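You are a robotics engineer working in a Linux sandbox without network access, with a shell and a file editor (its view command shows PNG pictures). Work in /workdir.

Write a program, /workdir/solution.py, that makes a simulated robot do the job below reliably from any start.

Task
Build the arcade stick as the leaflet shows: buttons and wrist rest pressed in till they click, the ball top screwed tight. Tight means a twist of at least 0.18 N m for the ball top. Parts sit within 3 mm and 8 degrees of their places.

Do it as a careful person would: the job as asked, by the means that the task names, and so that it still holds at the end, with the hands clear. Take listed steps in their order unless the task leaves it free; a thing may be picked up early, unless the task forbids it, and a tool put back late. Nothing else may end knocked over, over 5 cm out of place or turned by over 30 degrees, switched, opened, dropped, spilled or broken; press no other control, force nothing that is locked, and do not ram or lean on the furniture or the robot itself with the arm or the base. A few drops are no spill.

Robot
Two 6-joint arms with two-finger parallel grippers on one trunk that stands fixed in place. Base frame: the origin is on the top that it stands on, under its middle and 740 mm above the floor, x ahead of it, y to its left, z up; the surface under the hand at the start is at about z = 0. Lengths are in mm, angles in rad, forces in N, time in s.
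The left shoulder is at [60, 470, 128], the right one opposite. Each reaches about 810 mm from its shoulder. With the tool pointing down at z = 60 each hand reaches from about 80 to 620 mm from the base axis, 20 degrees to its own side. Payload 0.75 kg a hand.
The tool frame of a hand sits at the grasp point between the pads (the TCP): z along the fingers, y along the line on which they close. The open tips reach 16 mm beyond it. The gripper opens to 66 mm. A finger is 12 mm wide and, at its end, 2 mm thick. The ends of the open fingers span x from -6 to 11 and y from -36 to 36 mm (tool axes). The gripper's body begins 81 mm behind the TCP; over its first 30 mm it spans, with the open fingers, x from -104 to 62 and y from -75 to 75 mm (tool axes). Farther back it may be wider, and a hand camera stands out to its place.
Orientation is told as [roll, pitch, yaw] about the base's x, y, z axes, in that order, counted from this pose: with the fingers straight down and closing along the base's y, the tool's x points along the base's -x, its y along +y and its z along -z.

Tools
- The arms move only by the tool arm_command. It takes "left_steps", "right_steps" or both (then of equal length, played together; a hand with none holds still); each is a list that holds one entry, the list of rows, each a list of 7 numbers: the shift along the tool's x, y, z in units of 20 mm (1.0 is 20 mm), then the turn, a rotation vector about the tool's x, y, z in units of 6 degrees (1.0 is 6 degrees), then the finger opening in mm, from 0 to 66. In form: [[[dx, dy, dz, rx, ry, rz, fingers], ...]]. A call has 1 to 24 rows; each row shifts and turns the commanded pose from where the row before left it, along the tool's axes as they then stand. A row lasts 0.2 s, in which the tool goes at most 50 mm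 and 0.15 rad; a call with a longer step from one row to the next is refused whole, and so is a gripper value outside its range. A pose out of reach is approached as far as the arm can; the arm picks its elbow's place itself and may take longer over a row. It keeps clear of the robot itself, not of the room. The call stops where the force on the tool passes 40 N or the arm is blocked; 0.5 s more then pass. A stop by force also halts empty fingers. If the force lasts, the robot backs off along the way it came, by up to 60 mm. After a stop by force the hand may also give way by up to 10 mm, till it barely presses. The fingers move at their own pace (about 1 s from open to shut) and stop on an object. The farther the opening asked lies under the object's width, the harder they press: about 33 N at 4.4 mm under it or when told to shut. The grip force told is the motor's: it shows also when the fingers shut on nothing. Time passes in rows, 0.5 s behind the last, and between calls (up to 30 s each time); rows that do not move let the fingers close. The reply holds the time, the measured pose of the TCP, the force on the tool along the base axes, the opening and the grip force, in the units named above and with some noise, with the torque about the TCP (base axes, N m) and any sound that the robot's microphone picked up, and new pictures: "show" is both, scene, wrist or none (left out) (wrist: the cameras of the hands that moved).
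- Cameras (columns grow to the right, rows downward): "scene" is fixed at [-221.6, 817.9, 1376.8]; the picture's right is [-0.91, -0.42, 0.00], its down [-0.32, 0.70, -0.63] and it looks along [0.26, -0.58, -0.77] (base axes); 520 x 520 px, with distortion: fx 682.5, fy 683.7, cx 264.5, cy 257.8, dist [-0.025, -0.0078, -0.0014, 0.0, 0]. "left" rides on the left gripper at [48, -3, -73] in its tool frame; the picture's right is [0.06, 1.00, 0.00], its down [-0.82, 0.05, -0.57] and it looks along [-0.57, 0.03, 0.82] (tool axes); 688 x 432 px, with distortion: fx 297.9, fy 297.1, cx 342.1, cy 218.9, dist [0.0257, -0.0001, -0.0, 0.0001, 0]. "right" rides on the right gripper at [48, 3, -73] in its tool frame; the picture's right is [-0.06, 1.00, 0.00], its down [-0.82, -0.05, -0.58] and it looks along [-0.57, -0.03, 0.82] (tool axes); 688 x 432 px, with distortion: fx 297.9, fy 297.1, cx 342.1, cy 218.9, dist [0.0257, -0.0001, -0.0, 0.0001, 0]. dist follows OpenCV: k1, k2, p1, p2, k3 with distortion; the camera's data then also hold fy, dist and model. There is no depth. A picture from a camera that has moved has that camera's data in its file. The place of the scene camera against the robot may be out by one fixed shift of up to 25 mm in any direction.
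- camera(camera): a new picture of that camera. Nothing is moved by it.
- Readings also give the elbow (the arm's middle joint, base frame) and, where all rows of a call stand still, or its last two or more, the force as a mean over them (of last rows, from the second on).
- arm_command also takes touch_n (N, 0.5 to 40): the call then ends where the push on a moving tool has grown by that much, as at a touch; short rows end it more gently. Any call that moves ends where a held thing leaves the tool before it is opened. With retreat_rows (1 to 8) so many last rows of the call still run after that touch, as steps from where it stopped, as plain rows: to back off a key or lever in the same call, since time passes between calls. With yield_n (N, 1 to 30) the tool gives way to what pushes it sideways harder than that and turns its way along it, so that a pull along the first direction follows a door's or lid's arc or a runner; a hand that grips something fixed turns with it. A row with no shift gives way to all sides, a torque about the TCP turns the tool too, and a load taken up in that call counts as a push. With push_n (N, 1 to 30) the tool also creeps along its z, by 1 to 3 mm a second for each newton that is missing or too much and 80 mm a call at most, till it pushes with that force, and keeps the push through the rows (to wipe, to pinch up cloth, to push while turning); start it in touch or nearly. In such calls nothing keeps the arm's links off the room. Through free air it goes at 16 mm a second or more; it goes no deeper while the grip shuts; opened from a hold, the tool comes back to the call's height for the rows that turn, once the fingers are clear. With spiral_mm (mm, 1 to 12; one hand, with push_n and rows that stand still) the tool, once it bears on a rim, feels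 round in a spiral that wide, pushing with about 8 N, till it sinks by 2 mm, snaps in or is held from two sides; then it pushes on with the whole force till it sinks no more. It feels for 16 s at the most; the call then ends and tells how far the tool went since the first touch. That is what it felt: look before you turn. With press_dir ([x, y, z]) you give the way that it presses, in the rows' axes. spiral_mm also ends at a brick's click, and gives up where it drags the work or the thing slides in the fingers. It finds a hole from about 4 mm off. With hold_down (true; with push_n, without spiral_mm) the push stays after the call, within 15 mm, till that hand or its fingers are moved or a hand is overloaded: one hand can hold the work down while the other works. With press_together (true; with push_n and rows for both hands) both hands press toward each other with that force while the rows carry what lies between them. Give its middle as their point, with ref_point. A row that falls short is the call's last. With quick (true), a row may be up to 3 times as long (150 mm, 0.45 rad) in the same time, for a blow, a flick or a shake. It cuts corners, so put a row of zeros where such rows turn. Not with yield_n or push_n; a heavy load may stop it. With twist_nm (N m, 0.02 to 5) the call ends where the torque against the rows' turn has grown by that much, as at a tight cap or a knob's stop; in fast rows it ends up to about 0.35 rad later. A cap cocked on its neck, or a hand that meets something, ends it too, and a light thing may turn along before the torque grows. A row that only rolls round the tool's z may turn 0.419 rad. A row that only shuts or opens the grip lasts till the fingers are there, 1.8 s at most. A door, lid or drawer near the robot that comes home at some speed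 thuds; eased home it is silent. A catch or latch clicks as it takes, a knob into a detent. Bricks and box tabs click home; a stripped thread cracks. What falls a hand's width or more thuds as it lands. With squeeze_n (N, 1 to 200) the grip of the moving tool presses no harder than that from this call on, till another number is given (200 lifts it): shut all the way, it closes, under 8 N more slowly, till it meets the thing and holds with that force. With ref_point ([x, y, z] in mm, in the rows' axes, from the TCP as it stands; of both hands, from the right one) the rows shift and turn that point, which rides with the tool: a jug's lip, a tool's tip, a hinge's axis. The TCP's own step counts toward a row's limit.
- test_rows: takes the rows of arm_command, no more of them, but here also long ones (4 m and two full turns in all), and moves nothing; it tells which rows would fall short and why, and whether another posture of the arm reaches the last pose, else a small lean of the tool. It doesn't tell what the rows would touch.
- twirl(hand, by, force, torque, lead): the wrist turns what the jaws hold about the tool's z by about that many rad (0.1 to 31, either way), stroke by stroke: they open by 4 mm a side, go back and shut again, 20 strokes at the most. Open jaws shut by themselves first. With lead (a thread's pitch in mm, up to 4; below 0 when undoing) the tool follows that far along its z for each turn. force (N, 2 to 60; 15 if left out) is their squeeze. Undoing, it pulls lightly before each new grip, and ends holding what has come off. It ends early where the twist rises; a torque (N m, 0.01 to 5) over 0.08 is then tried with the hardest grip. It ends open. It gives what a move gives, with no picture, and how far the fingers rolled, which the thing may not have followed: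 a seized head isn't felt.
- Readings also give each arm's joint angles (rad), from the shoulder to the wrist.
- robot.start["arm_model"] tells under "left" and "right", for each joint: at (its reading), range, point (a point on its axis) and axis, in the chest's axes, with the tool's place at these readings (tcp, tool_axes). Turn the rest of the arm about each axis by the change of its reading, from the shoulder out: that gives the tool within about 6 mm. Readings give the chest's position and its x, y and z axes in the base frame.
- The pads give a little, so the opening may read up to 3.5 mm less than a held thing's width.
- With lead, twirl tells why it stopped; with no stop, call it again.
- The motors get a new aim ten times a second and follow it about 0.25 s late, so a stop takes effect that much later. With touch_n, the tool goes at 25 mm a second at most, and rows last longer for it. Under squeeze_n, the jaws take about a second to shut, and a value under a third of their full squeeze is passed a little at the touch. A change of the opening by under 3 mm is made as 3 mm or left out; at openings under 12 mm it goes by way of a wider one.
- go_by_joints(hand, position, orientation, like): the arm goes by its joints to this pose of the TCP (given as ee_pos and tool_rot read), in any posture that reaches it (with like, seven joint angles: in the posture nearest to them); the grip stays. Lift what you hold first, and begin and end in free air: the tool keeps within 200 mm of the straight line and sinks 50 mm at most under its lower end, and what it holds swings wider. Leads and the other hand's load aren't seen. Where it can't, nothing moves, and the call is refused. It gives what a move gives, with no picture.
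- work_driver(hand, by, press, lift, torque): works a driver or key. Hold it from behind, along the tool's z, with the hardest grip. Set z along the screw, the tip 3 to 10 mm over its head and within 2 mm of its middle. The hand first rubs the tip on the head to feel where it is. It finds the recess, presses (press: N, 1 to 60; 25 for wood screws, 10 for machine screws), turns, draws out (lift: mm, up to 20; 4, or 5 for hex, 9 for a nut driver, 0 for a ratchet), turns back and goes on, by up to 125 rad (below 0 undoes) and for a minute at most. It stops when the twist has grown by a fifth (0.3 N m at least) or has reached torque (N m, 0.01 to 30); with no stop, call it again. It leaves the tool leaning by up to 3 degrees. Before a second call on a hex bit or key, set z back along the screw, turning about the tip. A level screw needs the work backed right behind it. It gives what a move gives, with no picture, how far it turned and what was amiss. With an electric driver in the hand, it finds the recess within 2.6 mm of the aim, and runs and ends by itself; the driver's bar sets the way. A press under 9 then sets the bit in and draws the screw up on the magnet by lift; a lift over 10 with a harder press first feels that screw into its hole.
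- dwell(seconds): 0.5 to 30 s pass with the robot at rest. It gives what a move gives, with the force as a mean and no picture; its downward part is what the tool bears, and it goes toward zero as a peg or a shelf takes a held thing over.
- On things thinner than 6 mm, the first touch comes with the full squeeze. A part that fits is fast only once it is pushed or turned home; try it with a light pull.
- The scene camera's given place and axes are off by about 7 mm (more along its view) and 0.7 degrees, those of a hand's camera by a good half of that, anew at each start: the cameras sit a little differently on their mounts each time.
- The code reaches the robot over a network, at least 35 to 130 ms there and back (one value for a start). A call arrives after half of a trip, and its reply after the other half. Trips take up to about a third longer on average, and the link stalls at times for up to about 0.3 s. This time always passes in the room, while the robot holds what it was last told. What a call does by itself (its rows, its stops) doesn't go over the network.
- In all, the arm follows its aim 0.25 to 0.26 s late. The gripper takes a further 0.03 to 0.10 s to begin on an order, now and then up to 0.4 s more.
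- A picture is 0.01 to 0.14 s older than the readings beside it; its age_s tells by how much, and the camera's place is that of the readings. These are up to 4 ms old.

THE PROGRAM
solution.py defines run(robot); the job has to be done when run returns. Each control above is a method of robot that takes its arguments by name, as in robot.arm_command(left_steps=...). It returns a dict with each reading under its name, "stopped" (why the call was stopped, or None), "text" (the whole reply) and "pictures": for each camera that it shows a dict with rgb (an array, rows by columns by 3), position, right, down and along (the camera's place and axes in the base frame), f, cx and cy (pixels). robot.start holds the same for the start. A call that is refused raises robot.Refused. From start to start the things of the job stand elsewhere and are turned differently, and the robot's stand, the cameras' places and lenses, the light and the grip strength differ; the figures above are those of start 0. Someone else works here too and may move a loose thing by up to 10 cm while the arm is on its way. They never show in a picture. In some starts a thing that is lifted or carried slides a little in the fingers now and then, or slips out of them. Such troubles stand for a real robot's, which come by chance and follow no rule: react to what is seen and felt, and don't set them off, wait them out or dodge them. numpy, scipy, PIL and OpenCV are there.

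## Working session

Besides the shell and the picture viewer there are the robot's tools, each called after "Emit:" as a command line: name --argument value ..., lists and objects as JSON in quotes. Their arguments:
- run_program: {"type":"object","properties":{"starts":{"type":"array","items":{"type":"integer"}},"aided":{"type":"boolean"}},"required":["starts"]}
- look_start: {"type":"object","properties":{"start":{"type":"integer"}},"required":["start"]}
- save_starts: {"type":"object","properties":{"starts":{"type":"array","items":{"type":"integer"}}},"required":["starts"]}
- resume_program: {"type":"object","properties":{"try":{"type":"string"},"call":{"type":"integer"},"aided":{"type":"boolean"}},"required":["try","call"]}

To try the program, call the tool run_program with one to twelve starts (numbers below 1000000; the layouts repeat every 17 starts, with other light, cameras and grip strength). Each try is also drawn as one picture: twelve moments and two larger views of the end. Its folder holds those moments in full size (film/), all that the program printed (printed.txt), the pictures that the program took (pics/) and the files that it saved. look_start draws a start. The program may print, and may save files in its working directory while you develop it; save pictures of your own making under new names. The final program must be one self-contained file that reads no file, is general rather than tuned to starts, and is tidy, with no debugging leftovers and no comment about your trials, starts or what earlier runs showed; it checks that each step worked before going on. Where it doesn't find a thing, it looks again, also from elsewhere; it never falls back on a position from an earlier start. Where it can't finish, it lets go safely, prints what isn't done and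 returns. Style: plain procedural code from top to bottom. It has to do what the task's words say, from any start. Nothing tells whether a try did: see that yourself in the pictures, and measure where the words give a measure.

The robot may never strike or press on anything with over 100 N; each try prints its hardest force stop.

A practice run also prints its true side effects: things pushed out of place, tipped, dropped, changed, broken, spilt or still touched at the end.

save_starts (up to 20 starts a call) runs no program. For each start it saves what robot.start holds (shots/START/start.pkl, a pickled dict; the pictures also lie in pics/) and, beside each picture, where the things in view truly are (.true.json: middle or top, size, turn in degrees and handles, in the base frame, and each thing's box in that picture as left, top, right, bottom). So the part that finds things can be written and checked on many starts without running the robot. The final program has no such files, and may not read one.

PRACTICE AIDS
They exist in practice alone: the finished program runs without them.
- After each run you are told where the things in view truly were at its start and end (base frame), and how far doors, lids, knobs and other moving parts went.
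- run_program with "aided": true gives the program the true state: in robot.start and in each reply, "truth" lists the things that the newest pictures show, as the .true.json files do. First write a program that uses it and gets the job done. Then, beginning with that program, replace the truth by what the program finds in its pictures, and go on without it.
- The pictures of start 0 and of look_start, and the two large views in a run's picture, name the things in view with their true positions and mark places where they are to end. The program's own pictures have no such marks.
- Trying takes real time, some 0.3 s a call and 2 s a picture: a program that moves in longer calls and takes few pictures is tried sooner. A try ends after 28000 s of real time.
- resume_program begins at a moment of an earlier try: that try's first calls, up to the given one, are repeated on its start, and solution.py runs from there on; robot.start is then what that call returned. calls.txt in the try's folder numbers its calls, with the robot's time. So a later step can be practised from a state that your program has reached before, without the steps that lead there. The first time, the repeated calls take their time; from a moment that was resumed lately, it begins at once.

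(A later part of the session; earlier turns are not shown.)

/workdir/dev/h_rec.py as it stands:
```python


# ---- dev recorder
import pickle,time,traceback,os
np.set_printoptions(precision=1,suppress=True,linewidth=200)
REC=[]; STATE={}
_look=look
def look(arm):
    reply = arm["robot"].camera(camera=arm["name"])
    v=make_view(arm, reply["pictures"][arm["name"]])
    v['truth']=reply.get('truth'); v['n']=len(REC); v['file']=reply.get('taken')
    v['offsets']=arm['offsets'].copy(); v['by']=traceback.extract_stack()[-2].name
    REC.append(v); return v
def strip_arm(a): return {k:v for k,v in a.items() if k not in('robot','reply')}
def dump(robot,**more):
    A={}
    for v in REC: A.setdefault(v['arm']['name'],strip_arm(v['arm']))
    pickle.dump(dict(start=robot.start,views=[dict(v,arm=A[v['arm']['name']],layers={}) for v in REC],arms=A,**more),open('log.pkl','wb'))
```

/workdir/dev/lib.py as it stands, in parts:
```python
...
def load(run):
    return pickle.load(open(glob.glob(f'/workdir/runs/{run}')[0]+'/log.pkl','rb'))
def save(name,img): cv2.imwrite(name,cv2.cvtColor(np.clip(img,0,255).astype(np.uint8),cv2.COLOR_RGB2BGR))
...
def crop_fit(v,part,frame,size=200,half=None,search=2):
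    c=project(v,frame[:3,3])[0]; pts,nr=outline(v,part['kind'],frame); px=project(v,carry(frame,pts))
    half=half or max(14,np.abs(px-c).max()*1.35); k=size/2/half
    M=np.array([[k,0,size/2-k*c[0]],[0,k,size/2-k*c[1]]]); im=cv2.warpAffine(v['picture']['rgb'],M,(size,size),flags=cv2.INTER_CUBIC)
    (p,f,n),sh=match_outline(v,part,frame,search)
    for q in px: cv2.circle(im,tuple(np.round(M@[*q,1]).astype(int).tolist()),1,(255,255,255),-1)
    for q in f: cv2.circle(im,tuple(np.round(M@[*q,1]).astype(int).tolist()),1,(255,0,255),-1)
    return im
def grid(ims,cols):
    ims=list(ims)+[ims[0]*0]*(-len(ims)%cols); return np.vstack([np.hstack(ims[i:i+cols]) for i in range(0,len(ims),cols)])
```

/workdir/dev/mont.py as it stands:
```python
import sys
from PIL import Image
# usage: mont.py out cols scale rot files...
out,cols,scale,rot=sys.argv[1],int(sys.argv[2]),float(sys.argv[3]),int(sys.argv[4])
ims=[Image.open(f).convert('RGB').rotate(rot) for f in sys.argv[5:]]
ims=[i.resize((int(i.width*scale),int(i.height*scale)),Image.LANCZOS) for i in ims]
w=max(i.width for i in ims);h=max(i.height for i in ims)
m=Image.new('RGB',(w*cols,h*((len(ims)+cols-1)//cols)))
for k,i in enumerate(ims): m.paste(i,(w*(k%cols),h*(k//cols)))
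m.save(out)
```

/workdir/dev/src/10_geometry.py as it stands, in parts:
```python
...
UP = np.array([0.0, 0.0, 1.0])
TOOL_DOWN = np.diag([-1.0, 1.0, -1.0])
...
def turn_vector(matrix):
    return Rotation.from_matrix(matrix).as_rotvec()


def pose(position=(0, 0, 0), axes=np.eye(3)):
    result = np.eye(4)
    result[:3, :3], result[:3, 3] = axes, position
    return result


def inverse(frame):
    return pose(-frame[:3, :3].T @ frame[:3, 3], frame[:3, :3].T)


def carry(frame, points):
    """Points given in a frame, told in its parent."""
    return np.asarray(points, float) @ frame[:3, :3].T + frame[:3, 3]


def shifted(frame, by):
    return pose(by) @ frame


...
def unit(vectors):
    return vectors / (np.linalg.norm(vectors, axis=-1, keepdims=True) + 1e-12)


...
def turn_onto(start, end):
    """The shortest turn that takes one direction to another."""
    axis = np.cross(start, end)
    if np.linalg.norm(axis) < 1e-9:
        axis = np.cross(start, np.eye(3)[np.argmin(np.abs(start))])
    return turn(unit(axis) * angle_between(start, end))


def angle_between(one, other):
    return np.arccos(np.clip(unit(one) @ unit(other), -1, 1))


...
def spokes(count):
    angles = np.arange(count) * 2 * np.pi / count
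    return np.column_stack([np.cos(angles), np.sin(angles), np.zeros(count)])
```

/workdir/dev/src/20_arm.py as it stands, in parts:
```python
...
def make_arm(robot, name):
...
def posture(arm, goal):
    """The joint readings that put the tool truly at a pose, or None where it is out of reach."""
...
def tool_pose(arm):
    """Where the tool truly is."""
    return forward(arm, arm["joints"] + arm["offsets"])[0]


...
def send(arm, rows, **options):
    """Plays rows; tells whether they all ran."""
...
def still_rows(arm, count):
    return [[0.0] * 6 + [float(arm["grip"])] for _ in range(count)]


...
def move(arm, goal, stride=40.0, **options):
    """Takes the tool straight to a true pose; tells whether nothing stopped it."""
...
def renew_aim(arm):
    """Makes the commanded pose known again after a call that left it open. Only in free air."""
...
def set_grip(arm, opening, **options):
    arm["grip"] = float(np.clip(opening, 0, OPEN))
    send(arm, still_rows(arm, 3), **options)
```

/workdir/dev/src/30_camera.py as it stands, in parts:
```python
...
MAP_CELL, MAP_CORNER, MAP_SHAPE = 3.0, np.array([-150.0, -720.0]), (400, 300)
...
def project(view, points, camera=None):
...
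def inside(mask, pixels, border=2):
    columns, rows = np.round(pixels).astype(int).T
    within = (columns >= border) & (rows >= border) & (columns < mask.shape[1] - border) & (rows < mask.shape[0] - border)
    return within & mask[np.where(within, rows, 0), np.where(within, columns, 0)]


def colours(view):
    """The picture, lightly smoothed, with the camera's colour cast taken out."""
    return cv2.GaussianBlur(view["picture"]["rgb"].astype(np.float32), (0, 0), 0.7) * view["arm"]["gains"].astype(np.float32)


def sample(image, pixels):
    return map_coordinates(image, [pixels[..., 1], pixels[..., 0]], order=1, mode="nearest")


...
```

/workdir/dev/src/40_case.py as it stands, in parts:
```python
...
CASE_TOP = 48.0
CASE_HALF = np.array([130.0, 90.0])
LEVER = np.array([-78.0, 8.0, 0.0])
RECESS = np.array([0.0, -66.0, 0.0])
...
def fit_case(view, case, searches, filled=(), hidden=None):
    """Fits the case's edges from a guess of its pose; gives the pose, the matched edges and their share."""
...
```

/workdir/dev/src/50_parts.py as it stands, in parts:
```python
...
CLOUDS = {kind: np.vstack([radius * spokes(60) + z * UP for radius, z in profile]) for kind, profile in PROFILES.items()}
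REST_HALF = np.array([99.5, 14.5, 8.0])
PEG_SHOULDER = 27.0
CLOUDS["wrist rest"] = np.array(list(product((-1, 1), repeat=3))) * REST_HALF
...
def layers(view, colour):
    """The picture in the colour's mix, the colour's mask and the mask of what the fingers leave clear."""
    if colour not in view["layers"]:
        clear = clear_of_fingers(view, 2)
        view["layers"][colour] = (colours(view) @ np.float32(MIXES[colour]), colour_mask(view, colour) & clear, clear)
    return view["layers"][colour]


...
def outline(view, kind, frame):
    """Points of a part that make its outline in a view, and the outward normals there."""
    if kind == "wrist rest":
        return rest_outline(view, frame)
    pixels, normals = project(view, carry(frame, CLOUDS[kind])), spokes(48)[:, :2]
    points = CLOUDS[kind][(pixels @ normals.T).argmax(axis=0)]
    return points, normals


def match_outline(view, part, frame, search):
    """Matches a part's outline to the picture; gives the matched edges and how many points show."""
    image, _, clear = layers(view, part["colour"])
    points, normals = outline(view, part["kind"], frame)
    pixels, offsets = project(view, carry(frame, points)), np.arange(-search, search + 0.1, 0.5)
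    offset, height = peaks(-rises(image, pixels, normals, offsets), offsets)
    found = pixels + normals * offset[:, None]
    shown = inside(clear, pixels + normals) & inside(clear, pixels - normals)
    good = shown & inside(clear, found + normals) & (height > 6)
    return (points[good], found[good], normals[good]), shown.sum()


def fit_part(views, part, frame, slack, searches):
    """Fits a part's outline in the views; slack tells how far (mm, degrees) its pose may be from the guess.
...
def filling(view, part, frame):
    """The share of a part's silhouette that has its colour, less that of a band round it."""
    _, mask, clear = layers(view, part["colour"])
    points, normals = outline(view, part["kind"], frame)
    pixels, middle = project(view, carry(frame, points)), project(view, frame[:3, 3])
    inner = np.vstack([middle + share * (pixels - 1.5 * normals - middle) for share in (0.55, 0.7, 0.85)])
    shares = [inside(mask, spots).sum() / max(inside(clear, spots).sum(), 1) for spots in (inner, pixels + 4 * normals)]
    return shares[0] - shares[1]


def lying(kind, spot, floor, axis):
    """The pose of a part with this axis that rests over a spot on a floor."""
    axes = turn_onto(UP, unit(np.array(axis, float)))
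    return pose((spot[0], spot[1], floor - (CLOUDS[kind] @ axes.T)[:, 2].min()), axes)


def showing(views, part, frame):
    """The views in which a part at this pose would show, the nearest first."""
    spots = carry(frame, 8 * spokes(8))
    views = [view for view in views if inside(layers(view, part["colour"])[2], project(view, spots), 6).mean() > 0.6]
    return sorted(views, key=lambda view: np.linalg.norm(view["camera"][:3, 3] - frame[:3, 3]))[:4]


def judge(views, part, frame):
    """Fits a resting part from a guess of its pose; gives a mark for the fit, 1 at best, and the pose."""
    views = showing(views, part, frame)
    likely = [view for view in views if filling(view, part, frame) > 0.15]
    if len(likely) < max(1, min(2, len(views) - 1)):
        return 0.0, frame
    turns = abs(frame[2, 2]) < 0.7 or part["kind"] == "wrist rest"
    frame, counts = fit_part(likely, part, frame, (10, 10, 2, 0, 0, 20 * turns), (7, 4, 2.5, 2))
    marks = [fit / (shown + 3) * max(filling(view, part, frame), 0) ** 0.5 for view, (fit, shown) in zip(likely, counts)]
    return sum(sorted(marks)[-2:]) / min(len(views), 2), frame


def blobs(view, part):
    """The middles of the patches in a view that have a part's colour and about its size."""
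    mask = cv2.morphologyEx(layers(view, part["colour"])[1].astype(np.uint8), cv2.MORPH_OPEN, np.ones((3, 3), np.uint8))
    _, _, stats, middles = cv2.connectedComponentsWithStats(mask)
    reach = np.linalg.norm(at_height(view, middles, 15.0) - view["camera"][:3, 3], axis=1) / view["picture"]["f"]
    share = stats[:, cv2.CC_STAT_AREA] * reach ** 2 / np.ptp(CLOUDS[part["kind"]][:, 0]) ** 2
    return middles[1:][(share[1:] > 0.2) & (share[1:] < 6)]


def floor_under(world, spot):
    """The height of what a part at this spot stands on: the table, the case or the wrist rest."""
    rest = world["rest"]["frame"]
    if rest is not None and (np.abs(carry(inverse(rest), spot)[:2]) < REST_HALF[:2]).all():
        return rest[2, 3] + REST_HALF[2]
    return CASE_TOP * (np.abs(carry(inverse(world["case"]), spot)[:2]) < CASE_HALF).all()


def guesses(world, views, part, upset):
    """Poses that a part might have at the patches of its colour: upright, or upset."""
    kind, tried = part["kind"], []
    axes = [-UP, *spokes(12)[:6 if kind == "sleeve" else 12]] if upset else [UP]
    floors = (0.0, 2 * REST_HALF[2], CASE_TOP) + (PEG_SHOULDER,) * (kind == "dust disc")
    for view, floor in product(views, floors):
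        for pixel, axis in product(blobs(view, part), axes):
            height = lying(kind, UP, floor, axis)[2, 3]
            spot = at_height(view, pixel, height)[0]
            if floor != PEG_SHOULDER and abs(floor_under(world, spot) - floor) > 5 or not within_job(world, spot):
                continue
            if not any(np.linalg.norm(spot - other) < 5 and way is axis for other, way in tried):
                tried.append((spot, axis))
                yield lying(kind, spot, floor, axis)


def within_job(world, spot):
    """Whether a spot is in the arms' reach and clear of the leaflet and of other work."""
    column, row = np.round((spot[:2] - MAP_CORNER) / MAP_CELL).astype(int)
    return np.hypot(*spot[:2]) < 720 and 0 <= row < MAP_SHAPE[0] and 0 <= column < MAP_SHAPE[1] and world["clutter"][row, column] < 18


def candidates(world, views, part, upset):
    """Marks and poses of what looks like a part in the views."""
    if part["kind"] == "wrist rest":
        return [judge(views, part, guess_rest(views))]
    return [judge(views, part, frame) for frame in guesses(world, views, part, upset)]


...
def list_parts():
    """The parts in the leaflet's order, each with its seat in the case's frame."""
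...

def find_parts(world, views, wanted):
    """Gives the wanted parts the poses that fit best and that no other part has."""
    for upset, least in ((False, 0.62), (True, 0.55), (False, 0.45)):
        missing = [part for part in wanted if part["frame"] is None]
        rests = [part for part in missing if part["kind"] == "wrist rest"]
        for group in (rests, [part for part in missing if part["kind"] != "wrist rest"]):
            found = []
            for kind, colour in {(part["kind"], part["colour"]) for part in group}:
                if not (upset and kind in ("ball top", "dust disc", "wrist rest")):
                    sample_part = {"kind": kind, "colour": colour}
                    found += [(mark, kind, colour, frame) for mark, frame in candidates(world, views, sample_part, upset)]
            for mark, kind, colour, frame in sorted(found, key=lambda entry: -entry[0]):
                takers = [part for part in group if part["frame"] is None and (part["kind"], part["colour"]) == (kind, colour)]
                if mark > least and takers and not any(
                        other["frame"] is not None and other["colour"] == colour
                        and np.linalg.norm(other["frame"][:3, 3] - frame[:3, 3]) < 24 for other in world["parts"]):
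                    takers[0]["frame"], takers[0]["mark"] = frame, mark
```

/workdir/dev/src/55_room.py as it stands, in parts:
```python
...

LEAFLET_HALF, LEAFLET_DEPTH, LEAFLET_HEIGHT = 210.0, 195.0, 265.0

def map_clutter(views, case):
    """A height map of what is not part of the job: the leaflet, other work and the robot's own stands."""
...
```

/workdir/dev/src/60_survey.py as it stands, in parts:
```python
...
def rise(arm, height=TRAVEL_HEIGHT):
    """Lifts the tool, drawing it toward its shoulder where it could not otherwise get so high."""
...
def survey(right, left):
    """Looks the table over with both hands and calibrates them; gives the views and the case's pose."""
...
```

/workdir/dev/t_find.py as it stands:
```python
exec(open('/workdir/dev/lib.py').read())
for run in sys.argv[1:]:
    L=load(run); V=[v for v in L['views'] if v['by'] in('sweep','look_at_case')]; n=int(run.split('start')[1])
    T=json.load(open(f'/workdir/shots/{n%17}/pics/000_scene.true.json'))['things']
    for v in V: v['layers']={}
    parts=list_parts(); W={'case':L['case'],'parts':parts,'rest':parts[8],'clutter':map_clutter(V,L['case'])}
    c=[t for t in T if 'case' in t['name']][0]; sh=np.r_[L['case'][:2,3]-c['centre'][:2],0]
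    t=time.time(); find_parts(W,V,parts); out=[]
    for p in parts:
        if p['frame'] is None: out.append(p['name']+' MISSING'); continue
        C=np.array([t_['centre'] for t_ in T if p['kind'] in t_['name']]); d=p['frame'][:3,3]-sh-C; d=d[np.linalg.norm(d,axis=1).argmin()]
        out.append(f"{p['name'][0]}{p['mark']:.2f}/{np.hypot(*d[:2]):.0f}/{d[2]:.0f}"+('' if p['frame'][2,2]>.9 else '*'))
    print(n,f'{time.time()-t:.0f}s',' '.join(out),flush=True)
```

View /tmp/m.png

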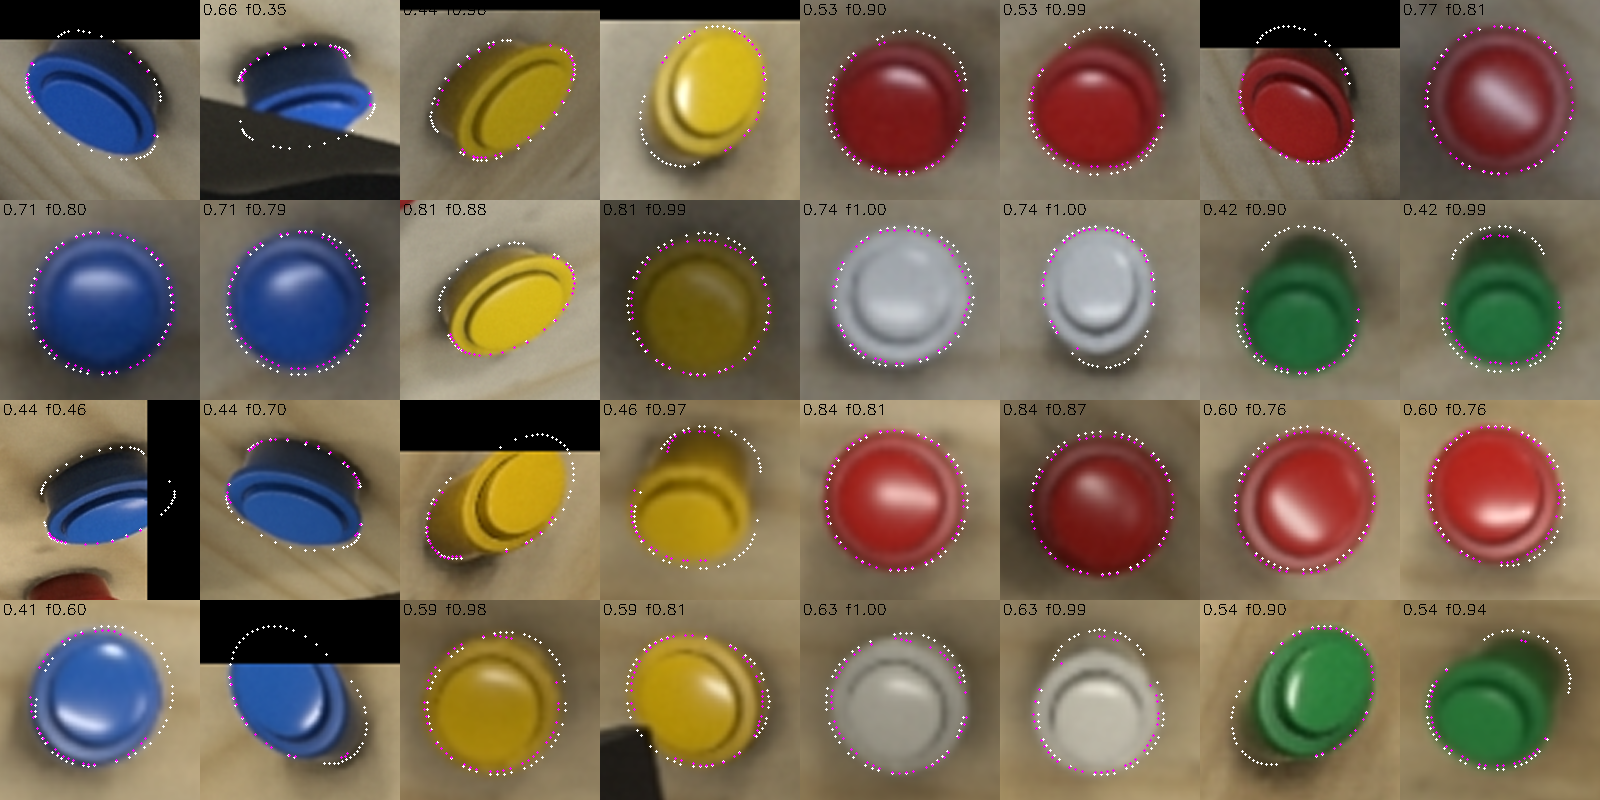

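```bash
cd /workdir && python3 - <<'E'
s=open('dev/src/50_parts.py').read()
s=s.replace('''    pixels, normals = project(view, carry(frame, CLOUDS[kind])), spokes(48)[:, :2]
    points = CLOUDS[kind][(pixels @ normals.T).argmax(axis=0)]
    return points, normals
''','''    cloud, normals = CLOUDS[kind], spokes(48)[:, :2]
    if "button" in kind and angle_between(view["camera"][:3, 3] - frame[:3, 3], frame[:3, 2]) < 1.05:
        cloud = cloud[cloud[:, 2] > 0]
    return cloud[(project(view, carry(frame, cloud)) @ normals.T).argmax(axis=0)], normals
''')
a=s.index('def judge'); b=s.index('def blobs')
s=s[:a]+'''def groove(view, frame):
    """How much darker the line is where an arcade button's cap would meet its rim."""
    eye = carry(inverse(frame), view["camera"][:3, 3])
    ways = spokes(36)[spokes(36) @ unit(eye * (1, 1, 0)) > -0.2]
    points = ways[:, None] * np.arange(7.0, 16.6, 0.5)[:, None] + 7.4 * UP
    shade = np.log(sample(colours(view).sum(axis=2), project(view, carry(frame, points)).reshape(len(ways), -1, 2)) + 20)
    dips = np.minimum(np.maximum.accumulate(shade, axis=1), np.maximum.accumulate(shade[:, ::-1], axis=1)[:, ::-1]) - shade
    return np.median(dips[:, 5:].max(axis=1))


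def judge(views, part, frame):
    """Fits a resting part from a guess of its pose; gives a mark for the fit, 1 at best, and the pose."""
    views = showing(views, part, frame)
    likely = [view for view in views if filling(view, part, frame) > 0.15]
    if len(likely) < max(1, min(2, len(views) - 1)):
        return 0.0, frame
    turns = abs(frame[2, 2]) < 0.7 or part["kind"] == "wrist rest"
    frame, marks = fit_part(likely, part, frame, (10, 10, 2, 0, 0, 20 * turns), (7, 4, 2.5))[0], []
    for view in likely:
        own, ((fit, shown),) = fit_part([view], part, frame, (2, 2, 0, 0, 0, turns), (3, 2))
        marks.append(fit / (shown + 3) * max(filling(view, part, own), 0) ** 0.5)
        part.setdefault("g", []).append(groove(view, shifted(own, (12.2 - own[2, 3]) * UP)))
    return sum(sorted(marks)[-2:]) / min(len(views), 2), frame


'''+s[b:]
open('dev/src/50_parts.py','w').write(s)
E
cat > /tmp/a.py <<'E'
exec(open('/workdir/dev/lib.py').read())
np.set_printoptions(precision=2)
for n in (1,2,3,5,7,8,9,12,13,14):
    L=load(f'012_start{n}'); V=L['views']
    T=json.load(open(f'/workdir/shots/{n%17}/pics/000_scene.true.json'))['things']
    for v in V: v['layers']={}
    c=[t for t in T if 'case' in t['name']][0]; sh=np.r_[L['case'][:2,3]-c['centre'][:2],0]; out=[];oth=[]
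    for t in T:
        if 'button' not in t['name'] and 'ball' not in t['name']: continue
        fr=pose(np.array(t['centre'])+sh)
        col=max(('red','yellow','blue','green','white'),key=lambda c:sum(filling(v,dict(kind=t['name'],colour=c),fr) for v in showing(V,dict(kind=t['name'],colour=c),fr)))
        if col!='red': oth.append(judge(V,dict(kind=t['name'],colour=col),fr)[0]); continue
        p=dict(kind='arcade button',colour=col); m,f=judge(V,p,lying(p['kind'],fr[:3,3],0,UP))
        q=dict(kind='ball top',colour=col); m2,f2=judge(V,q,lying(q['kind'],fr[:3,3],0,UP))
        out.append(f"{t['name'][0]} {m:.2f} {m2:.2f} {np.array(p['g'])}")
    print(n,' | '.join(sorted(out)),np.array(oth))
E
python3 /tmp/a.py
```

```text
1 a 0.83 0.81 [0.44 0.28 0.16 0.31] | a 0.93 0.51 [0.13 0.17 0.22 0.21] | b 0.85 0.94 [0.01 0.   0.03 0.03] [0.81 0.93 0.88 0.9  0.94 0.78]
2 a 0.77 0.64 [0.37 0.51 0.28 0.28] | a 0.84 0.75 [0.61 0.23 0.43 0.45] | b 0.86 0.75 [0.   0.11 0.05] [0.84 0.91 0.79 0.86 0.94 0.94]
3 a 0.83 0.83 [0.55 0.34 0.45 0.2 ] | a 0.90 0.86 [0.02 0.43 0.11 0.41] | b 0.91 0.75 [0.02 0.12 0.05] [0.92 0.86 0.91 0.94 0.76 0.91]
5 a 0.68 0.68 [0.41 0.52 0.3  0.11] | a 0.89 0.60 [0.19 0.01 0.25 0.22] | b 0.66 0.87 [0.03 0.03 0.02 0.03] [0.87 0.94 0.94 0.87 0.94 0.91]
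7 a 0.73 0.33 [0.48 0.29 0.47 0.25] | a 0.86 0.83 [0.31 0.39 0.32 0.43] | b 0.76 0.93 [0.01 0.01 0.01 0.18] [0.85 0.87 0.84 0.94 0.94 0.94]
8 a 0.83 0.73 [0.37 0.23 0.62 0.52] | a 0.87 0.81 [0.22 0.19 0.32 0.42] | b 0.68 0.94 [0.   0.01 0.   0.  ] [0.79 0.89 0.72 0.91 0.94 0.9 ]
9 a 0.85 0.66 [0.47 0.4  0.24 0.41] | a 0.85 0.84 [0.41 0.29 0.36 0.3 ] | b 0.73 0.94 [0.01 0.02 0.   0.  ] [0.74 0.84 0.94 0.85 0.88 0.94]
12 a 0.88 0.72 [0.6  0.23 0.18 0.13] | a 0.89 0.68 [0.49 0.13 0.1  0.09] | b 0.83 0.94 [0.01 0.   0.   0.  ] [0.76 0.89 0.89 0.94 0.94 0.92]
13 a 0.80 0.80 [0.4  0.37 0.22 0.41] | a 0.81 0.44 [0.48 0.51 0.43 0.22] | b 0.76 0.94 [0.01 0.02 0.   0.19] [0.92 0.93 0.86 0.75 0.74 0.94]
14 a 0.81 0.73 [0.32 0.23 0.17 0.05] | a 0.88 0.76 [0.25 0.19 0.26 0.  ] | b 0.78 0.88 [0.   0.06 0.03 0.01] [0.91 0.84 0.92 0.83 0.82 0.94]
```

```bash
cd /workdir && python3 - <<'E'
s=open('dev/src/50_parts.py').read()
s=s.replace('''    return cloud[(project(view, carry(frame, cloud)) @ normals.T).argmax(axis=0)], normals
''','''    points = cloud[(project(view, carry(frame, cloud)) @ normals.T).argmax(axis=0)]
    if kind == "sleeve":
        flanks = np.flatnonzero(points[:, 2] != np.roll(points[:, 2], 1))
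        points = np.vstack([points[::2]] + [points[flanks] * (1, 1, share) for share in np.linspace(-0.8, 0.8, 10)])
        normals = np.vstack([normals[::2]] + [normals[flanks]] * 10)
    return points, normals
''')
s=s.replace('''        part.setdefault("g", []).append(groove(view, shifted(own, (12.2 - own[2, 3]) * UP)))
    return sum(sorted(marks)[-2:]) / min(len(views), 2), frame
''','''    mark = sum(sorted(marks)[-2:]) / min(len(views), 2)
    if part["colour"] == "red" and frame[2, 2] > 0.7:
        grooved = np.median([groove(view, frame) for view in likely]) > 0.09
        mark *= 1.0 if grooved == (part["kind"] == "arcade button") else 0.6
    return mark, frame
''')
s=s.replace('''            if floor != PEG_SHOULDER and abs(floor_under(world, spot) - floor) > 5 or not within_job(world, spot):
                continue
''','''            if floor != PEG_SHOULDER and abs(floor_under(world, spot) - floor) > 5 or not within_job(world, spot):
                continue
            if floor == CASE_TOP and at_seat(world, spot):
                continue
''')
s=s.replace('''def within_job(''','''def at_seat(world, spot):
    """Whether a spot lies over one of the case's holes, its recess or its lever."""
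    local = carry(inverse(world["case"]), spot)[:2]
    return ((np.abs(local - RECESS[:2]) < REST_HALF[:2] + 4).all()
            or any(np.linalg.norm(local - part["seat"][:2]) < 17 for part in world["parts"]))


def within_job(''')
open('dev/src/50_parts.py','w').write(s)
E
python3 dev/t_find.py 012_start{1,2,3,5,7,8,9,12,13,14}
cat > /tmp/a.py <<'E'
exec(open('/workdir/dev/lib.py').read())
ims=[]
for n in (3,7,8,14):
    L=load(f'012_start{n}'); V=L['views']
    T=json.load(open(f'/workdir/shots/{n%17}/pics/000_scene.true.json'))['things']
    for v in V: v['layers']={}
    c=[t for t in T if 'case' in t['name']][0]; sh=np.r_[L['case'][:2,3]-c['centre'][:2],0]
    t=[t for t in T if 'sleeve' in t['name']][0]; p=dict(kind='sleeve',colour='black')
    fr=pose(np.array(t['centre'])+sh,np.eye(3) if n!=8 else turn_onto(UP,np.array([1.,0,0]))); m,fr=judge(V,p,fr)
    for v in (showing(V,p,fr)*4)[:4]:
        im=crop_fit(v,p,fr,half=30); cv2.putText(im,f'{m:.2f} f{filling(v,p,fr):.2f}',(2,14),0,.5,(0,255,0)); ims.append(im)
save('/tmp/m.png',grid(ims,8))
E
python3 /tmp/a.py
```

```text
1 5s w0.94/2/-0 g0.77/2/-0 b0.88/2/-1 y0.93/0/-3 r0.93/2/-1 r0.84/1/-1 b0.81/0/1 y0.90/1/-1 w0.95/0/-1 s0.85/1/-1 d0.94/2/0 b0.94/0/-1
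2 5s w0.94/3/0 g0.94/3/-1 b0.84/3/-0 y0.91/4/-1 r0.84/3/-2 r0.78/4/1 b0.79/3/1 y0.88/2/-2 w0.77/2/-2 s0.93/2/-1 d0.94/2/-2 b0.75/2/-3
3 13s w0.76/2/-2 g0.91/1/-1 b0.93/2/-2 y0.94/2/-3 r0.83/2/-1 r0.79/2/-2 b0.91/2/-2 y0.86/1/-1 w0.85/2/-2 s0.62/21/-7* d0.94/1/-1 b0.75/1/-4
5 4s w0.94/4/-0 g0.91/3/-2 b0.94/6/-1 y0.94/4/-2 r0.91/6/-1 r0.68/3/0 b0.87/3/-1 y0.87/3/0 w0.88/4/-1 s0.79/3/-2 d0.94/4/-1 b0.87/5/-1
7 4s w0.94/2/-0 g0.94/3/-1 b0.85/2/-2 y0.94/2/-2 r0.86/2/-2 r0.73/1/-2 b0.84/3/-1 y0.88/1/-1 w0.89/1/-0 s0.68/2/-0 d0.94/2/-0 b0.93/2/-2
8 11s w0.94/4/-0 g0.90/4/0 b0.82/2/-1 y0.91/3/-0 r0.87/4/-0 r0.83/4/1 b0.71/5/1 y0.89/8/-0 w0.86/4/-2 s0.55/461/1* d0.92/4/-1 b0.94/6/-1
9 5s w0.91/1/-0 g0.94/2/0 b0.94/1/-0 y0.87/2/0 r0.85/1/-1 r0.85/2/-0 b0.77/1/-2 y0.84/1/-2 w0.93/2/-1 s0.94/3/-1 d0.94/1/-1 b0.94/2/-1
12 5s w0.94/3/-0 g0.92/3/-1 b0.89/3/-0 y0.94/4/-1 r0.89/4/0 r0.88/2/-2 b0.76/2/-3 y0.89/3/-2 w0.91/2/-0 s0.94/2/-1 d0.94/1/-1 b0.94/2/-1
13 5s w0.72/4/-1 g0.94/4/-1 b0.94/2/-1 y0.93/2/-3 r0.80/2/-1 r0.80/1/-3 b0.86/2/-2 y0.74/4/-1 w0.71/2/0 s0.83/2/-1 d0.94/1/0 b0.94/1/-2
14 5s w0.80/5/-2 g0.94/4/-1 b0.92/3/-1 y0.84/8/-3 r0.88/4/-2 r0.81/3/-1 b0.91/3/-2 y0.83/4/-1 w0.94/3/0 s0.64/4/1 d0.94/4/0 b0.89/5/1
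```

View /tmp/m.png

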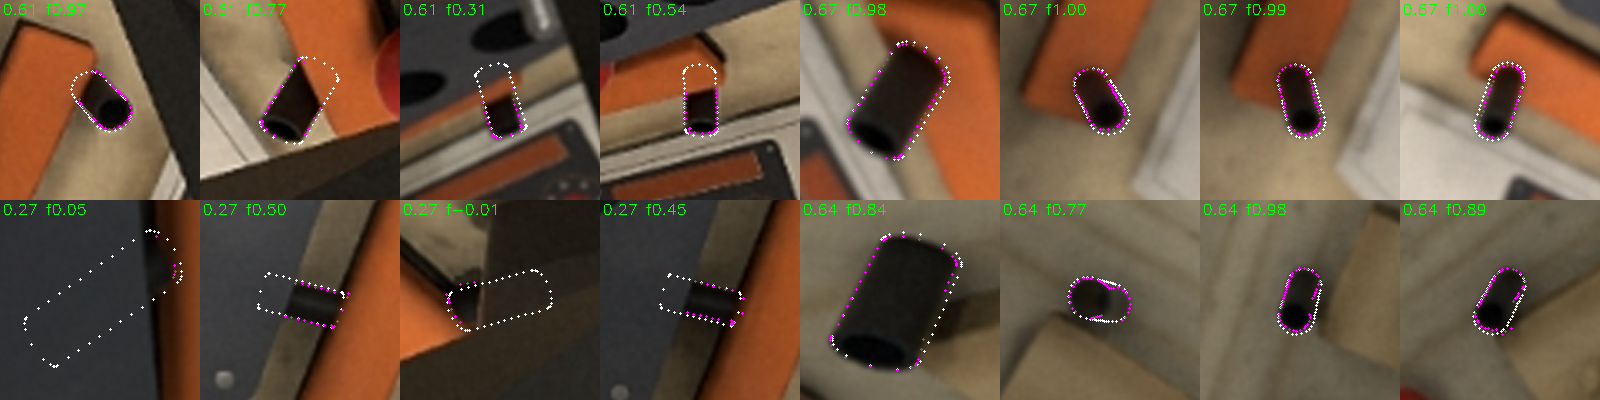

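```bash
cd /workdir && python3 - <<'E'
s=open('dev/src/50_parts.py').read()
s=s.replace('''def match_outline(''','''def unblocked(view, points):
    """Which points neither the case nor the wrist rest hides."""
    result = np.ones(len(points), bool)
    for frame, half in view.get("blocks", ()):
        eye, ends = carry(inverse(frame), view["camera"][:3, 3]), carry(inverse(frame), points)
        crossings = np.array([(side * half - eye) / (ends - eye + 1e-9) for side in (-1, 1)])
        enter, leave = crossings.min(axis=0).max(axis=1), crossings.max(axis=0).min(axis=1)
        result &= (enter > leave) | ((1 - enter) * np.linalg.norm(ends - eye, axis=1) < 5) | (np.abs(ends) < half).all(axis=1)
    return result


def match_outline(''')
s=s.replace('''    shown = inside(clear, pixels + normals) & inside(clear, pixels - normals)
''','''    shown = inside(clear, pixels + normals) & inside(clear, pixels - normals) & unblocked(view, carry(frame, points))
''')
s=s.replace('''    pixels, middle = project(view, carry(frame, points)), project(view, frame[:3, 3])
''','''    shown = unblocked(view, carry(frame, points))
    pixels, normals, middle = project(view, carry(frame, points))[shown], normals[shown], project(view, frame[:3, 3])
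''')
s=s.replace('''    views = [view for view in views if inside(layers(view, part["colour"])[2], project(view, spots), 6).mean() > 0.6]
''','''    views = [view for view in views
             if (inside(layers(view, part["colour"])[2], project(view, spots), 6) & unblocked(view, spots)).mean() > 0.6]
''')
a=s.index('def find_parts')
s=s[:a]+'''def mark_blocks(world, views):
    rest = world["rest"]["frame"]
    for view in views:
        view["blocks"] = [(shifted(world["case"], -CASE_TOP / 2 * UP), np.r_[CASE_HALF, CASE_TOP / 2])]
        view["blocks"] += [] if rest is None else [(rest, REST_HALF)]


def is_taken(world, colour, frame):
    """Whether a pose belongs to another part, or proved to be no part when seen from close by."""
    others = [part["frame"] for part in world["parts"] if part["colour"] == colour and part["frame"] is not None]
    return any(np.linalg.norm(other[:3, 3] - frame[:3, 3]) < 24 for other in others)


def find_parts(world, views, wanted):
    """Gives the wanted parts that have no pose the poses that fit best in the views."""
    for rests, upset, least in ((True, False, 0.4), (False, False, 0.62), (False, True, 0.5)):
        mark_blocks(world, views)
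        missing = [part for part in wanted if part["frame"] is None and (part["kind"] == "wrist rest") == rests]
        found = [(mark * (1.0 if frame[2, 2] > 0.7 else 0.85), kind, colour, frame)
                 for kind, colour in sorted({(part["kind"], part["colour"]) for part in missing})
                 for mark, frame in candidates(world, views, {"kind": kind, "colour": colour}, upset)]
        for mark, kind, colour, frame in sorted(found, key=lambda entry: -entry[0]):
            takers = [part for part in missing if part["frame"] is None and (part["kind"], part["colour"]) == (kind, colour)]
            if mark > least and takers and not is_taken(world, colour, frame):
                takers[0]["frame"], takers[0]["mark"] = frame, mark
'''
s=s.replace('''    axes = [-UP, *spokes(12)[:6 if kind == "sleeve" else 12]] if upset else [UP]
''','''    axes = [UP] + upset * {"sleeve": [*spokes(12)[:6]], "ball top": [], "dust disc": []}.get(kind, [-UP, *spokes(12)])
''')
open('dev/src/50_parts.py','w').write(s)
E
python3 dev/t_find.py 012_start{2,3,7,8,14}; python3 -c "
import pickle;s=pickle.load(open('shots/0/start.pkl','rb'));print(s['arm_model']['right']['range'])"
```

```text
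2 5s w0.94/3/0 g0.94/3/-1 b0.84/3/-0 y0.91/4/-1 r0.84/3/-2 r0.78/4/1 b0.79/3/1 y0.88/2/-2 w0.77/2/-2 s0.93/2/-1 d0.94/2/-2 b0.78/2/-3
3 6s w0.75/2/-2 g0.91/1/-1 b0.93/2/-2 y0.94/2/-3 r0.83/2/-1 r0.79/2/-2 b0.91/2/-2 y0.86/1/-1 w0.85/2/-3 s0.90/1/-3 d0.94/1/-1 b0.86/1/-4
7 5s w0.94/2/-0 g0.94/3/-1 b0.85/2/-2 y0.94/2/-2 r0.86/2/-2 r0.73/1/-2 b0.84/3/-1 y0.88/1/-1 w0.89/1/0 s0.68/2/-0 d0.94/2/-0 b0.93/2/-2
8 13s w0.94/4/-0 g0.90/4/0 b0.82/2/-1 y0.91/3/-0 r0.87/4/-0 r0.83/4/1 b0.71/5/1 y0.89/8/-0 w0.83/4/-2 sleeve MISSING d0.92/4/-1 b0.94/6/-1
14 5s w0.80/5/-2 g0.94/4/-1 b0.92/3/-1 y0.84/8/-3 r0.88/4/-2 r0.81/3/-1 b0.91/3/-2 y0.79/4/-1 w0.94/3/0 s0.64/4/1 d0.94/4/0 b0.89/5/1
[[-3.05433, 3.05433], [-1.81514, 1.22173], [0.0, 0.0], [0.03491, 3.10669], [-3.05433, 3.05433], [-1.8326, 2.19911], [-3.05433, 3.05433]]
```

```bash
cd /workdir
cat >> dev/src/55_room.py <<'E'


def map_heights(world, without):
    """Height maps of all but one part, widened by each of the margins."""
    heights = world["clutter"].copy()

    def add(frame, corners, top):
        cells = (carry(frame, corners)[:, :2] - MAP_CORNER) / MAP_CELL
        patch = cv2.fillConvexPoly(np.zeros(MAP_SHAPE, np.uint8), cv2.convexHull(np.round(16 * cells).astype(np.int32)), 1, shift=4)
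        heights[patch > 0] = np.maximum(heights[patch > 0], top)

    corners = np.array(list(product((-1, 1), (-1, 1), (0,))))
    add(world["case"], corners * np.r_[CASE_HALF, 0], CASE_TOP)
    if without["kind"] not in ON_LEVER:
        add(world["case"], LEVER + 5 * spokes(8), CASE_TOP + SHAFT_HEIGHT)
    for part in world["parts"]:
        if part is not without and part["frame"] is not None:
            add(part["frame"], CLOUDS[part["kind"]], carry(part["frame"], CLOUDS[part["kind"]])[:, 2].max())
    return [cv2.dilate(heights, cv2.getStructuringElement(cv2.MORPH_ELLIPSE, (2 * cells + 1,) * 2)) for cells in MARGINS]


def hand_points(opening):
    """Points on the hand's hull in the tool frame."""
    points = []
    for back, side, along, out in product((0, 6, 12, 20, 28, 38, 50, 65, 80), (1, -1), (0, 0.5, 1), (0, 1)):
        points.append(((1 - along) * (-1.5 - 0.36 * back) + along * (8.1 + 0.25 * back),
                       side * (opening / 2 + (2.7 + 0.4 * back if out else 0.1 * back)), 15.8 - back))
    for xs, ys, zs in (((-60, -30, 0, 31, 62), (-75, -50, -25, 0, 25, 50, 75), (-81, -111)),
                       ((-104, -82), (-50, -25, 0, 25, 50), (-95, -130)), ((40, 66), (-22, 0, 22), (-62,)),
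                       ((-55, 55), (-45, 45), (-150, -200, -240))):
        points += product(xs, ys, zs)
    return np.array(points, float)


def room_for(maps, points):
    """How many of the margins fit between these points and the things on the table."""
    cells = np.clip(np.round((points[:, :2] - MAP_CORNER) / MAP_CELL).astype(int), 0, np.array(MAP_SHAPE[::-1]) - 1)
    return sum((points[:, 2] > heights[cells[:, 1], cells[:, 0]] + 1.5).all() for heights in maps)
E
sed -i 's/^LEAFLET_HALF, LEAFLET_DEPTH, LEAFLET_HEIGHT = 210.0, 195.0, 265.0/&\nMARGINS = (0, 1, 2, 3, 5, 8)/' dev/src/55_room.py
sed -i 's/^LEVER = np.array(\[-78.0, 8.0, 0.0\])/&\nSHAFT_HEIGHT = 39.0/' dev/src/40_case.py
sed -i 's/^PEG_SHOULDER = 27.0/&\nON_LEVER = ("sleeve", "dust disc", "ball top")/' dev/src/50_parts.py
cat >> dev/src/20_arm.py <<'E'


def settle(arm, goal, within=0.4, stride=20.0):
    """Takes the tool to a pose and corrects it until it is that near."""
    for _ in range(5):
        if not move(arm, goal, stride):
            return False
        if np.linalg.norm(tool_pose(arm)[:3, 3] - goal[:3, 3]) < within:
            break
    return True
E
cat >> dev/h_rec.py <<'E'
def say(*a): print(*a,flush=True)
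def miss(arm,goal):
    t=tool_pose(arm); return np.r_[t[:3,3]-goal[:3,3],np.degrees(turn_vector(t[:3,:3]@goal[:3,:3].T))]
def told(arm):
    r=arm['reply']; return f"F{arm['force']} w{arm['width']} "+' '.join(l for l in r['text'].split('\n') if not any(k in l for k in('_ee_pos','_tool_rot','_wrist_force','_ft_torque','_width','_gripper_force','joint angles','_elbow','chest','time_s','truth')))[:260]
def start_world(robot):
    right,left=make_arm(robot,'right'),make_arm(robot,'left')
    views,case=survey(right,left); parts=list_parts()
    W={'case':case,'parts':parts,'rest':parts[8],'clutter':map_clutter(views,case),'right':right,'left':left}
    find_parts(W,views,parts); return W
def true_of(arm,name,near=None):
    T=[t for t in look(arm)['truth'] if name in t['name']]
    if near is not None: T=sorted(T,key=lambda t:np.linalg.norm(np.array(t['centre'])-near))[:1]
    return [(t['centre'],t['tilt']) for t in T]
E
cat > dev/h_x.py <<'E'
def run(robot):
    W=start_world(robot); arm=W['right']; log=[]
    try:
        done=0
        for part in W['parts'][2:8]+W['parts'][:2]:
            hold=pose((3,0,14.8),TOOL_DOWN); g=pose(part['frame'][:3,3])@inverse(hold)
            if posture(arm,shifted(g,60*UP)) is None or room_for(map_heights(W,part),carry(g,hand_points(55)))<3: continue
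            t=tool_pose(arm); set_grip(arm,66)
            move(arm,shifted(g,UP*130)); move(arm,shifted(g,UP*45)); v=look(arm)
            fr,c=fit_part([v],part,part['frame'],(10,10,2,0,0,0),(16,10,6,3,2)); say(part['name'],'hover',fr[:3,3]-part['frame'][:3,3],fr[2,3].round(1),c); v['part']=dict(part,frame=fr)
            g=pose(fr[:3,3])@inverse(hold); arm['grip']=55
            for z in (15,0,0): move(arm,shifted(g,z*UP),10); say(' m',miss(arm,shifted(g,z*UP)))
            v=look(arm); v['part']=dict(part,frame=fr); set_grip(arm,0); say(told(arm)); v=look(arm); v['part']=dict(part,frame=fr)
            hold=inverse(tool_pose(arm))@fr; hold[1,3]=0
            move(arm,shifted(g,UP*100),25); v=look(arm); hv=dict(v,camera=v['mount'])
            hold,c=fit_part([hv],part,hold,(5,1,2,0,0,0),(10,6,3,2)); say(' hold',hold[:3,3],c); v['part']=dict(part,frame=v['tool']@hold)
            seat=pose(carry(W['case'],part['seat']*(1,1,0))+12.2*UP); hold=pose(hold[:3,3],TOOL_DOWN); g=seat@inverse(hold)
            move(arm,shifted(g,UP*55)); move(arm,shifted(g,UP*30)); v=look(arm)
            hid=np.zeros((432,688),np.uint8); cv2.fillConvexPoly(hid,cv2.convexHull(project(v,carry(v['tool']@hold,CLOUDS[part['kind']]*1.1)).astype(np.int32)),1)
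            cs,ed,sh=fit_case(v,W['case'],(8,5,3,2,2),[f'hole {i}' for i,p in enumerate(W['parts'][:8]) if p['built']],hid>0)
            s2=pose(carry(cs,part['seat']*(1,1,0))+12.2*UP); say(' case',s2[:3,3]-seat[:3,3],np.degrees(turn_vector(cs[:3,:3]@W['case'][:3,:3].T)),len(ed[0]),round(sh,2)); g=s2@inverse(hold)
            for z in (15,6,3,3): move(arm,shifted(g,z*UP),10); say(' m',miss(arm,shifted(g,z*UP)),arm['force'])
            v=look(arm)
            for z in (0,-3,-6,-8): ok=move(arm,shifted(g,z*UP),2); say(' d',z,miss(arm,shifted(g,z*UP)),arm['force'],ok)
            v=look(arm); set_grip(arm,44); move(arm,shifted(g,30*UP),15); say(' true',true_of(arm,'button',seat[:3,3]),seat[:3,3])
            set_grip(arm,0); top=pose(s2[:3,3]-12.2*UP+8.5*UP)@inverse(pose((3.3,0,15.8),TOOL_DOWN))
            settle(arm,shifted(top,14*UP),1)
            for f in (6,12,20,28):
                send(arm,still_rows(arm,8),push_n=f); say(' p',f,miss(arm,top)[:3],told(arm))
            send(arm,[[0,0,-1,0,0,0,0]]*2); renew_aim(arm); set_grip(arm,66); say(' true',true_of(arm,'button',seat[:3,3]))
            part['built']=True; part['frame']=shifted(seat,-16*UP); rise(arm); done+=1
            if done==2: break
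    finally:
        dump(robot,case=W['case'])
E
dev/build.sh dev/h_rec.py dev/h_x.py
```

```text
(no output)
```

Emit:
run_program --starts '[3]' --aided true

```text
start 3: the program crashed; ended at 56 s after 37 calls; force stops 0; side effects: none; picture: runs/013_start3/film.png
truly, at the start (base frame, mm): arcade stick case middle [310.0, -150.0, 44.0], turned -90.0 degrees; lever sleeve middle [488.0, -171.0, 13.0], turned 124.0 degrees; dust disc middle [312.0, -372.0, 28.0], turned -110.0 degrees; arcade button middle [448.0, 20.0, 12.0], turned -73.0 degrees; arcade button middle [154.0, -133.0, 12.0], turned -10.0 degrees; arcade button middle [160.0, -19.0, 12.0], turned -60.0 degrees; arcade button middle [346.0, 39.0, 12.0], turned -177.0 degrees; arcade button middle [295.0, 115.0, 12.0], turned 42.0 degrees; arcade button middle [377.0, 109.0, 12.0], turned 118.0 degrees; menu button middle [439.0, -54.0, 12.0], turned 1.0 degrees; menu button middle [146.0, 138.0, 12.0], turned -163.0 degrees; wrist rest middle [459.0, -252.0, 8.0], turned -95.0 degrees; ball top middle [433.0, -196.0, 17.0], turned -111.0 degrees; solid state drive middle [325.0, 232.0, 54.0], turned -90.0 degrees; solid state drive middle [325.0, 275.0, 54.0], turned -90.0 degrees; peg holder middle [312.0, -372.0, 17.0], turned -110.0 degrees
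truly, at the end (base frame, mm): arcade stick case middle [303.0, -124.0, 44.0], turned -90.0 degrees; lever sleeve middle [488.0, -171.0, 13.0], turned 124.0 degrees; dust disc middle [312.0, -372.0, 28.0], turned -110.0 degrees; arcade button middle [448.0, 20.0, 12.0], turned -73.0 degrees; arcade button middle [154.0, -133.0, 12.0], turned -10.0 degrees; arcade button middle [160.0, -19.0, 12.0], turned -60.0 degrees; arcade button middle [346.0, 39.0, 12.0], turned -177.0 degrees; menu button middle [439.0, -54.0, 12.0], turned 1.0 degrees; menu button middle [146.0, 138.0, 12.0], turned -163.0 degrees; wrist rest middle [459.0, -252.0, 8.0], turned -95.0 degrees; ball top middle [433.0, -196.0, 17.0], turned -111.0 degrees; memory bar middle [285.0, 405.0, 31.0], turned -90.0 degrees; memory bar middle [285.0, 365.0, 31.0], turned -90.0 degrees; thumb nut middle [277.0, 318.0, 29.0], turned -90.0 degrees; solid state drive middle [325.0, 275.0, 54.0], turned -90.0 degrees; thumb nut middle [324.0, 318.0, 29.0], turned -90.0 degrees
Traceback (most recent call last):
  File "solution.py", line 1090, in run
    hold=pose((3,0,14.8),TOOL_DOWN); g=pose(part['frame'][:3,3])@inverse(hold)
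                                            ~~~~~~~~~~~~~^^^^^^
TypeError: 'NoneType' object is not subscriptable
```

```bash
cd /workdir && python3 - <<'E'
import glob,json
for f in sorted(glob.glob('runs/013_start3/pics/*.true.json')):
    d=json.load(open(f)); print(f[-20:-10],d['time_s'],[t['centre'][:2] for t in d['things'] if 'case' in t['name']],end='; ')
E
ls runs/013_start3 runs/013_start3/pics | head -30 | tr '\n' ' '; python3 dev/mont.py /tmp/m.png 4 0.5 180 $(ls runs/013_start3/pics/*.png | grep -v 000_)
```

```text
runs/013_start3: calls.txt film film.png log.pkl pics printed.txt solution.py  runs/013_start3/pics: 000_left.json 000_left.png 000_right.json 000_right.png 000_scene.json 000_scene.png 006_right.json 006_right.png 008_right.json 008_right.png 010_right.json 010_right.png 013_right.json 013_right.png 015_right.json 015_right.png 017_right.json 017_right.png 020_right.json 020_right.png 
```

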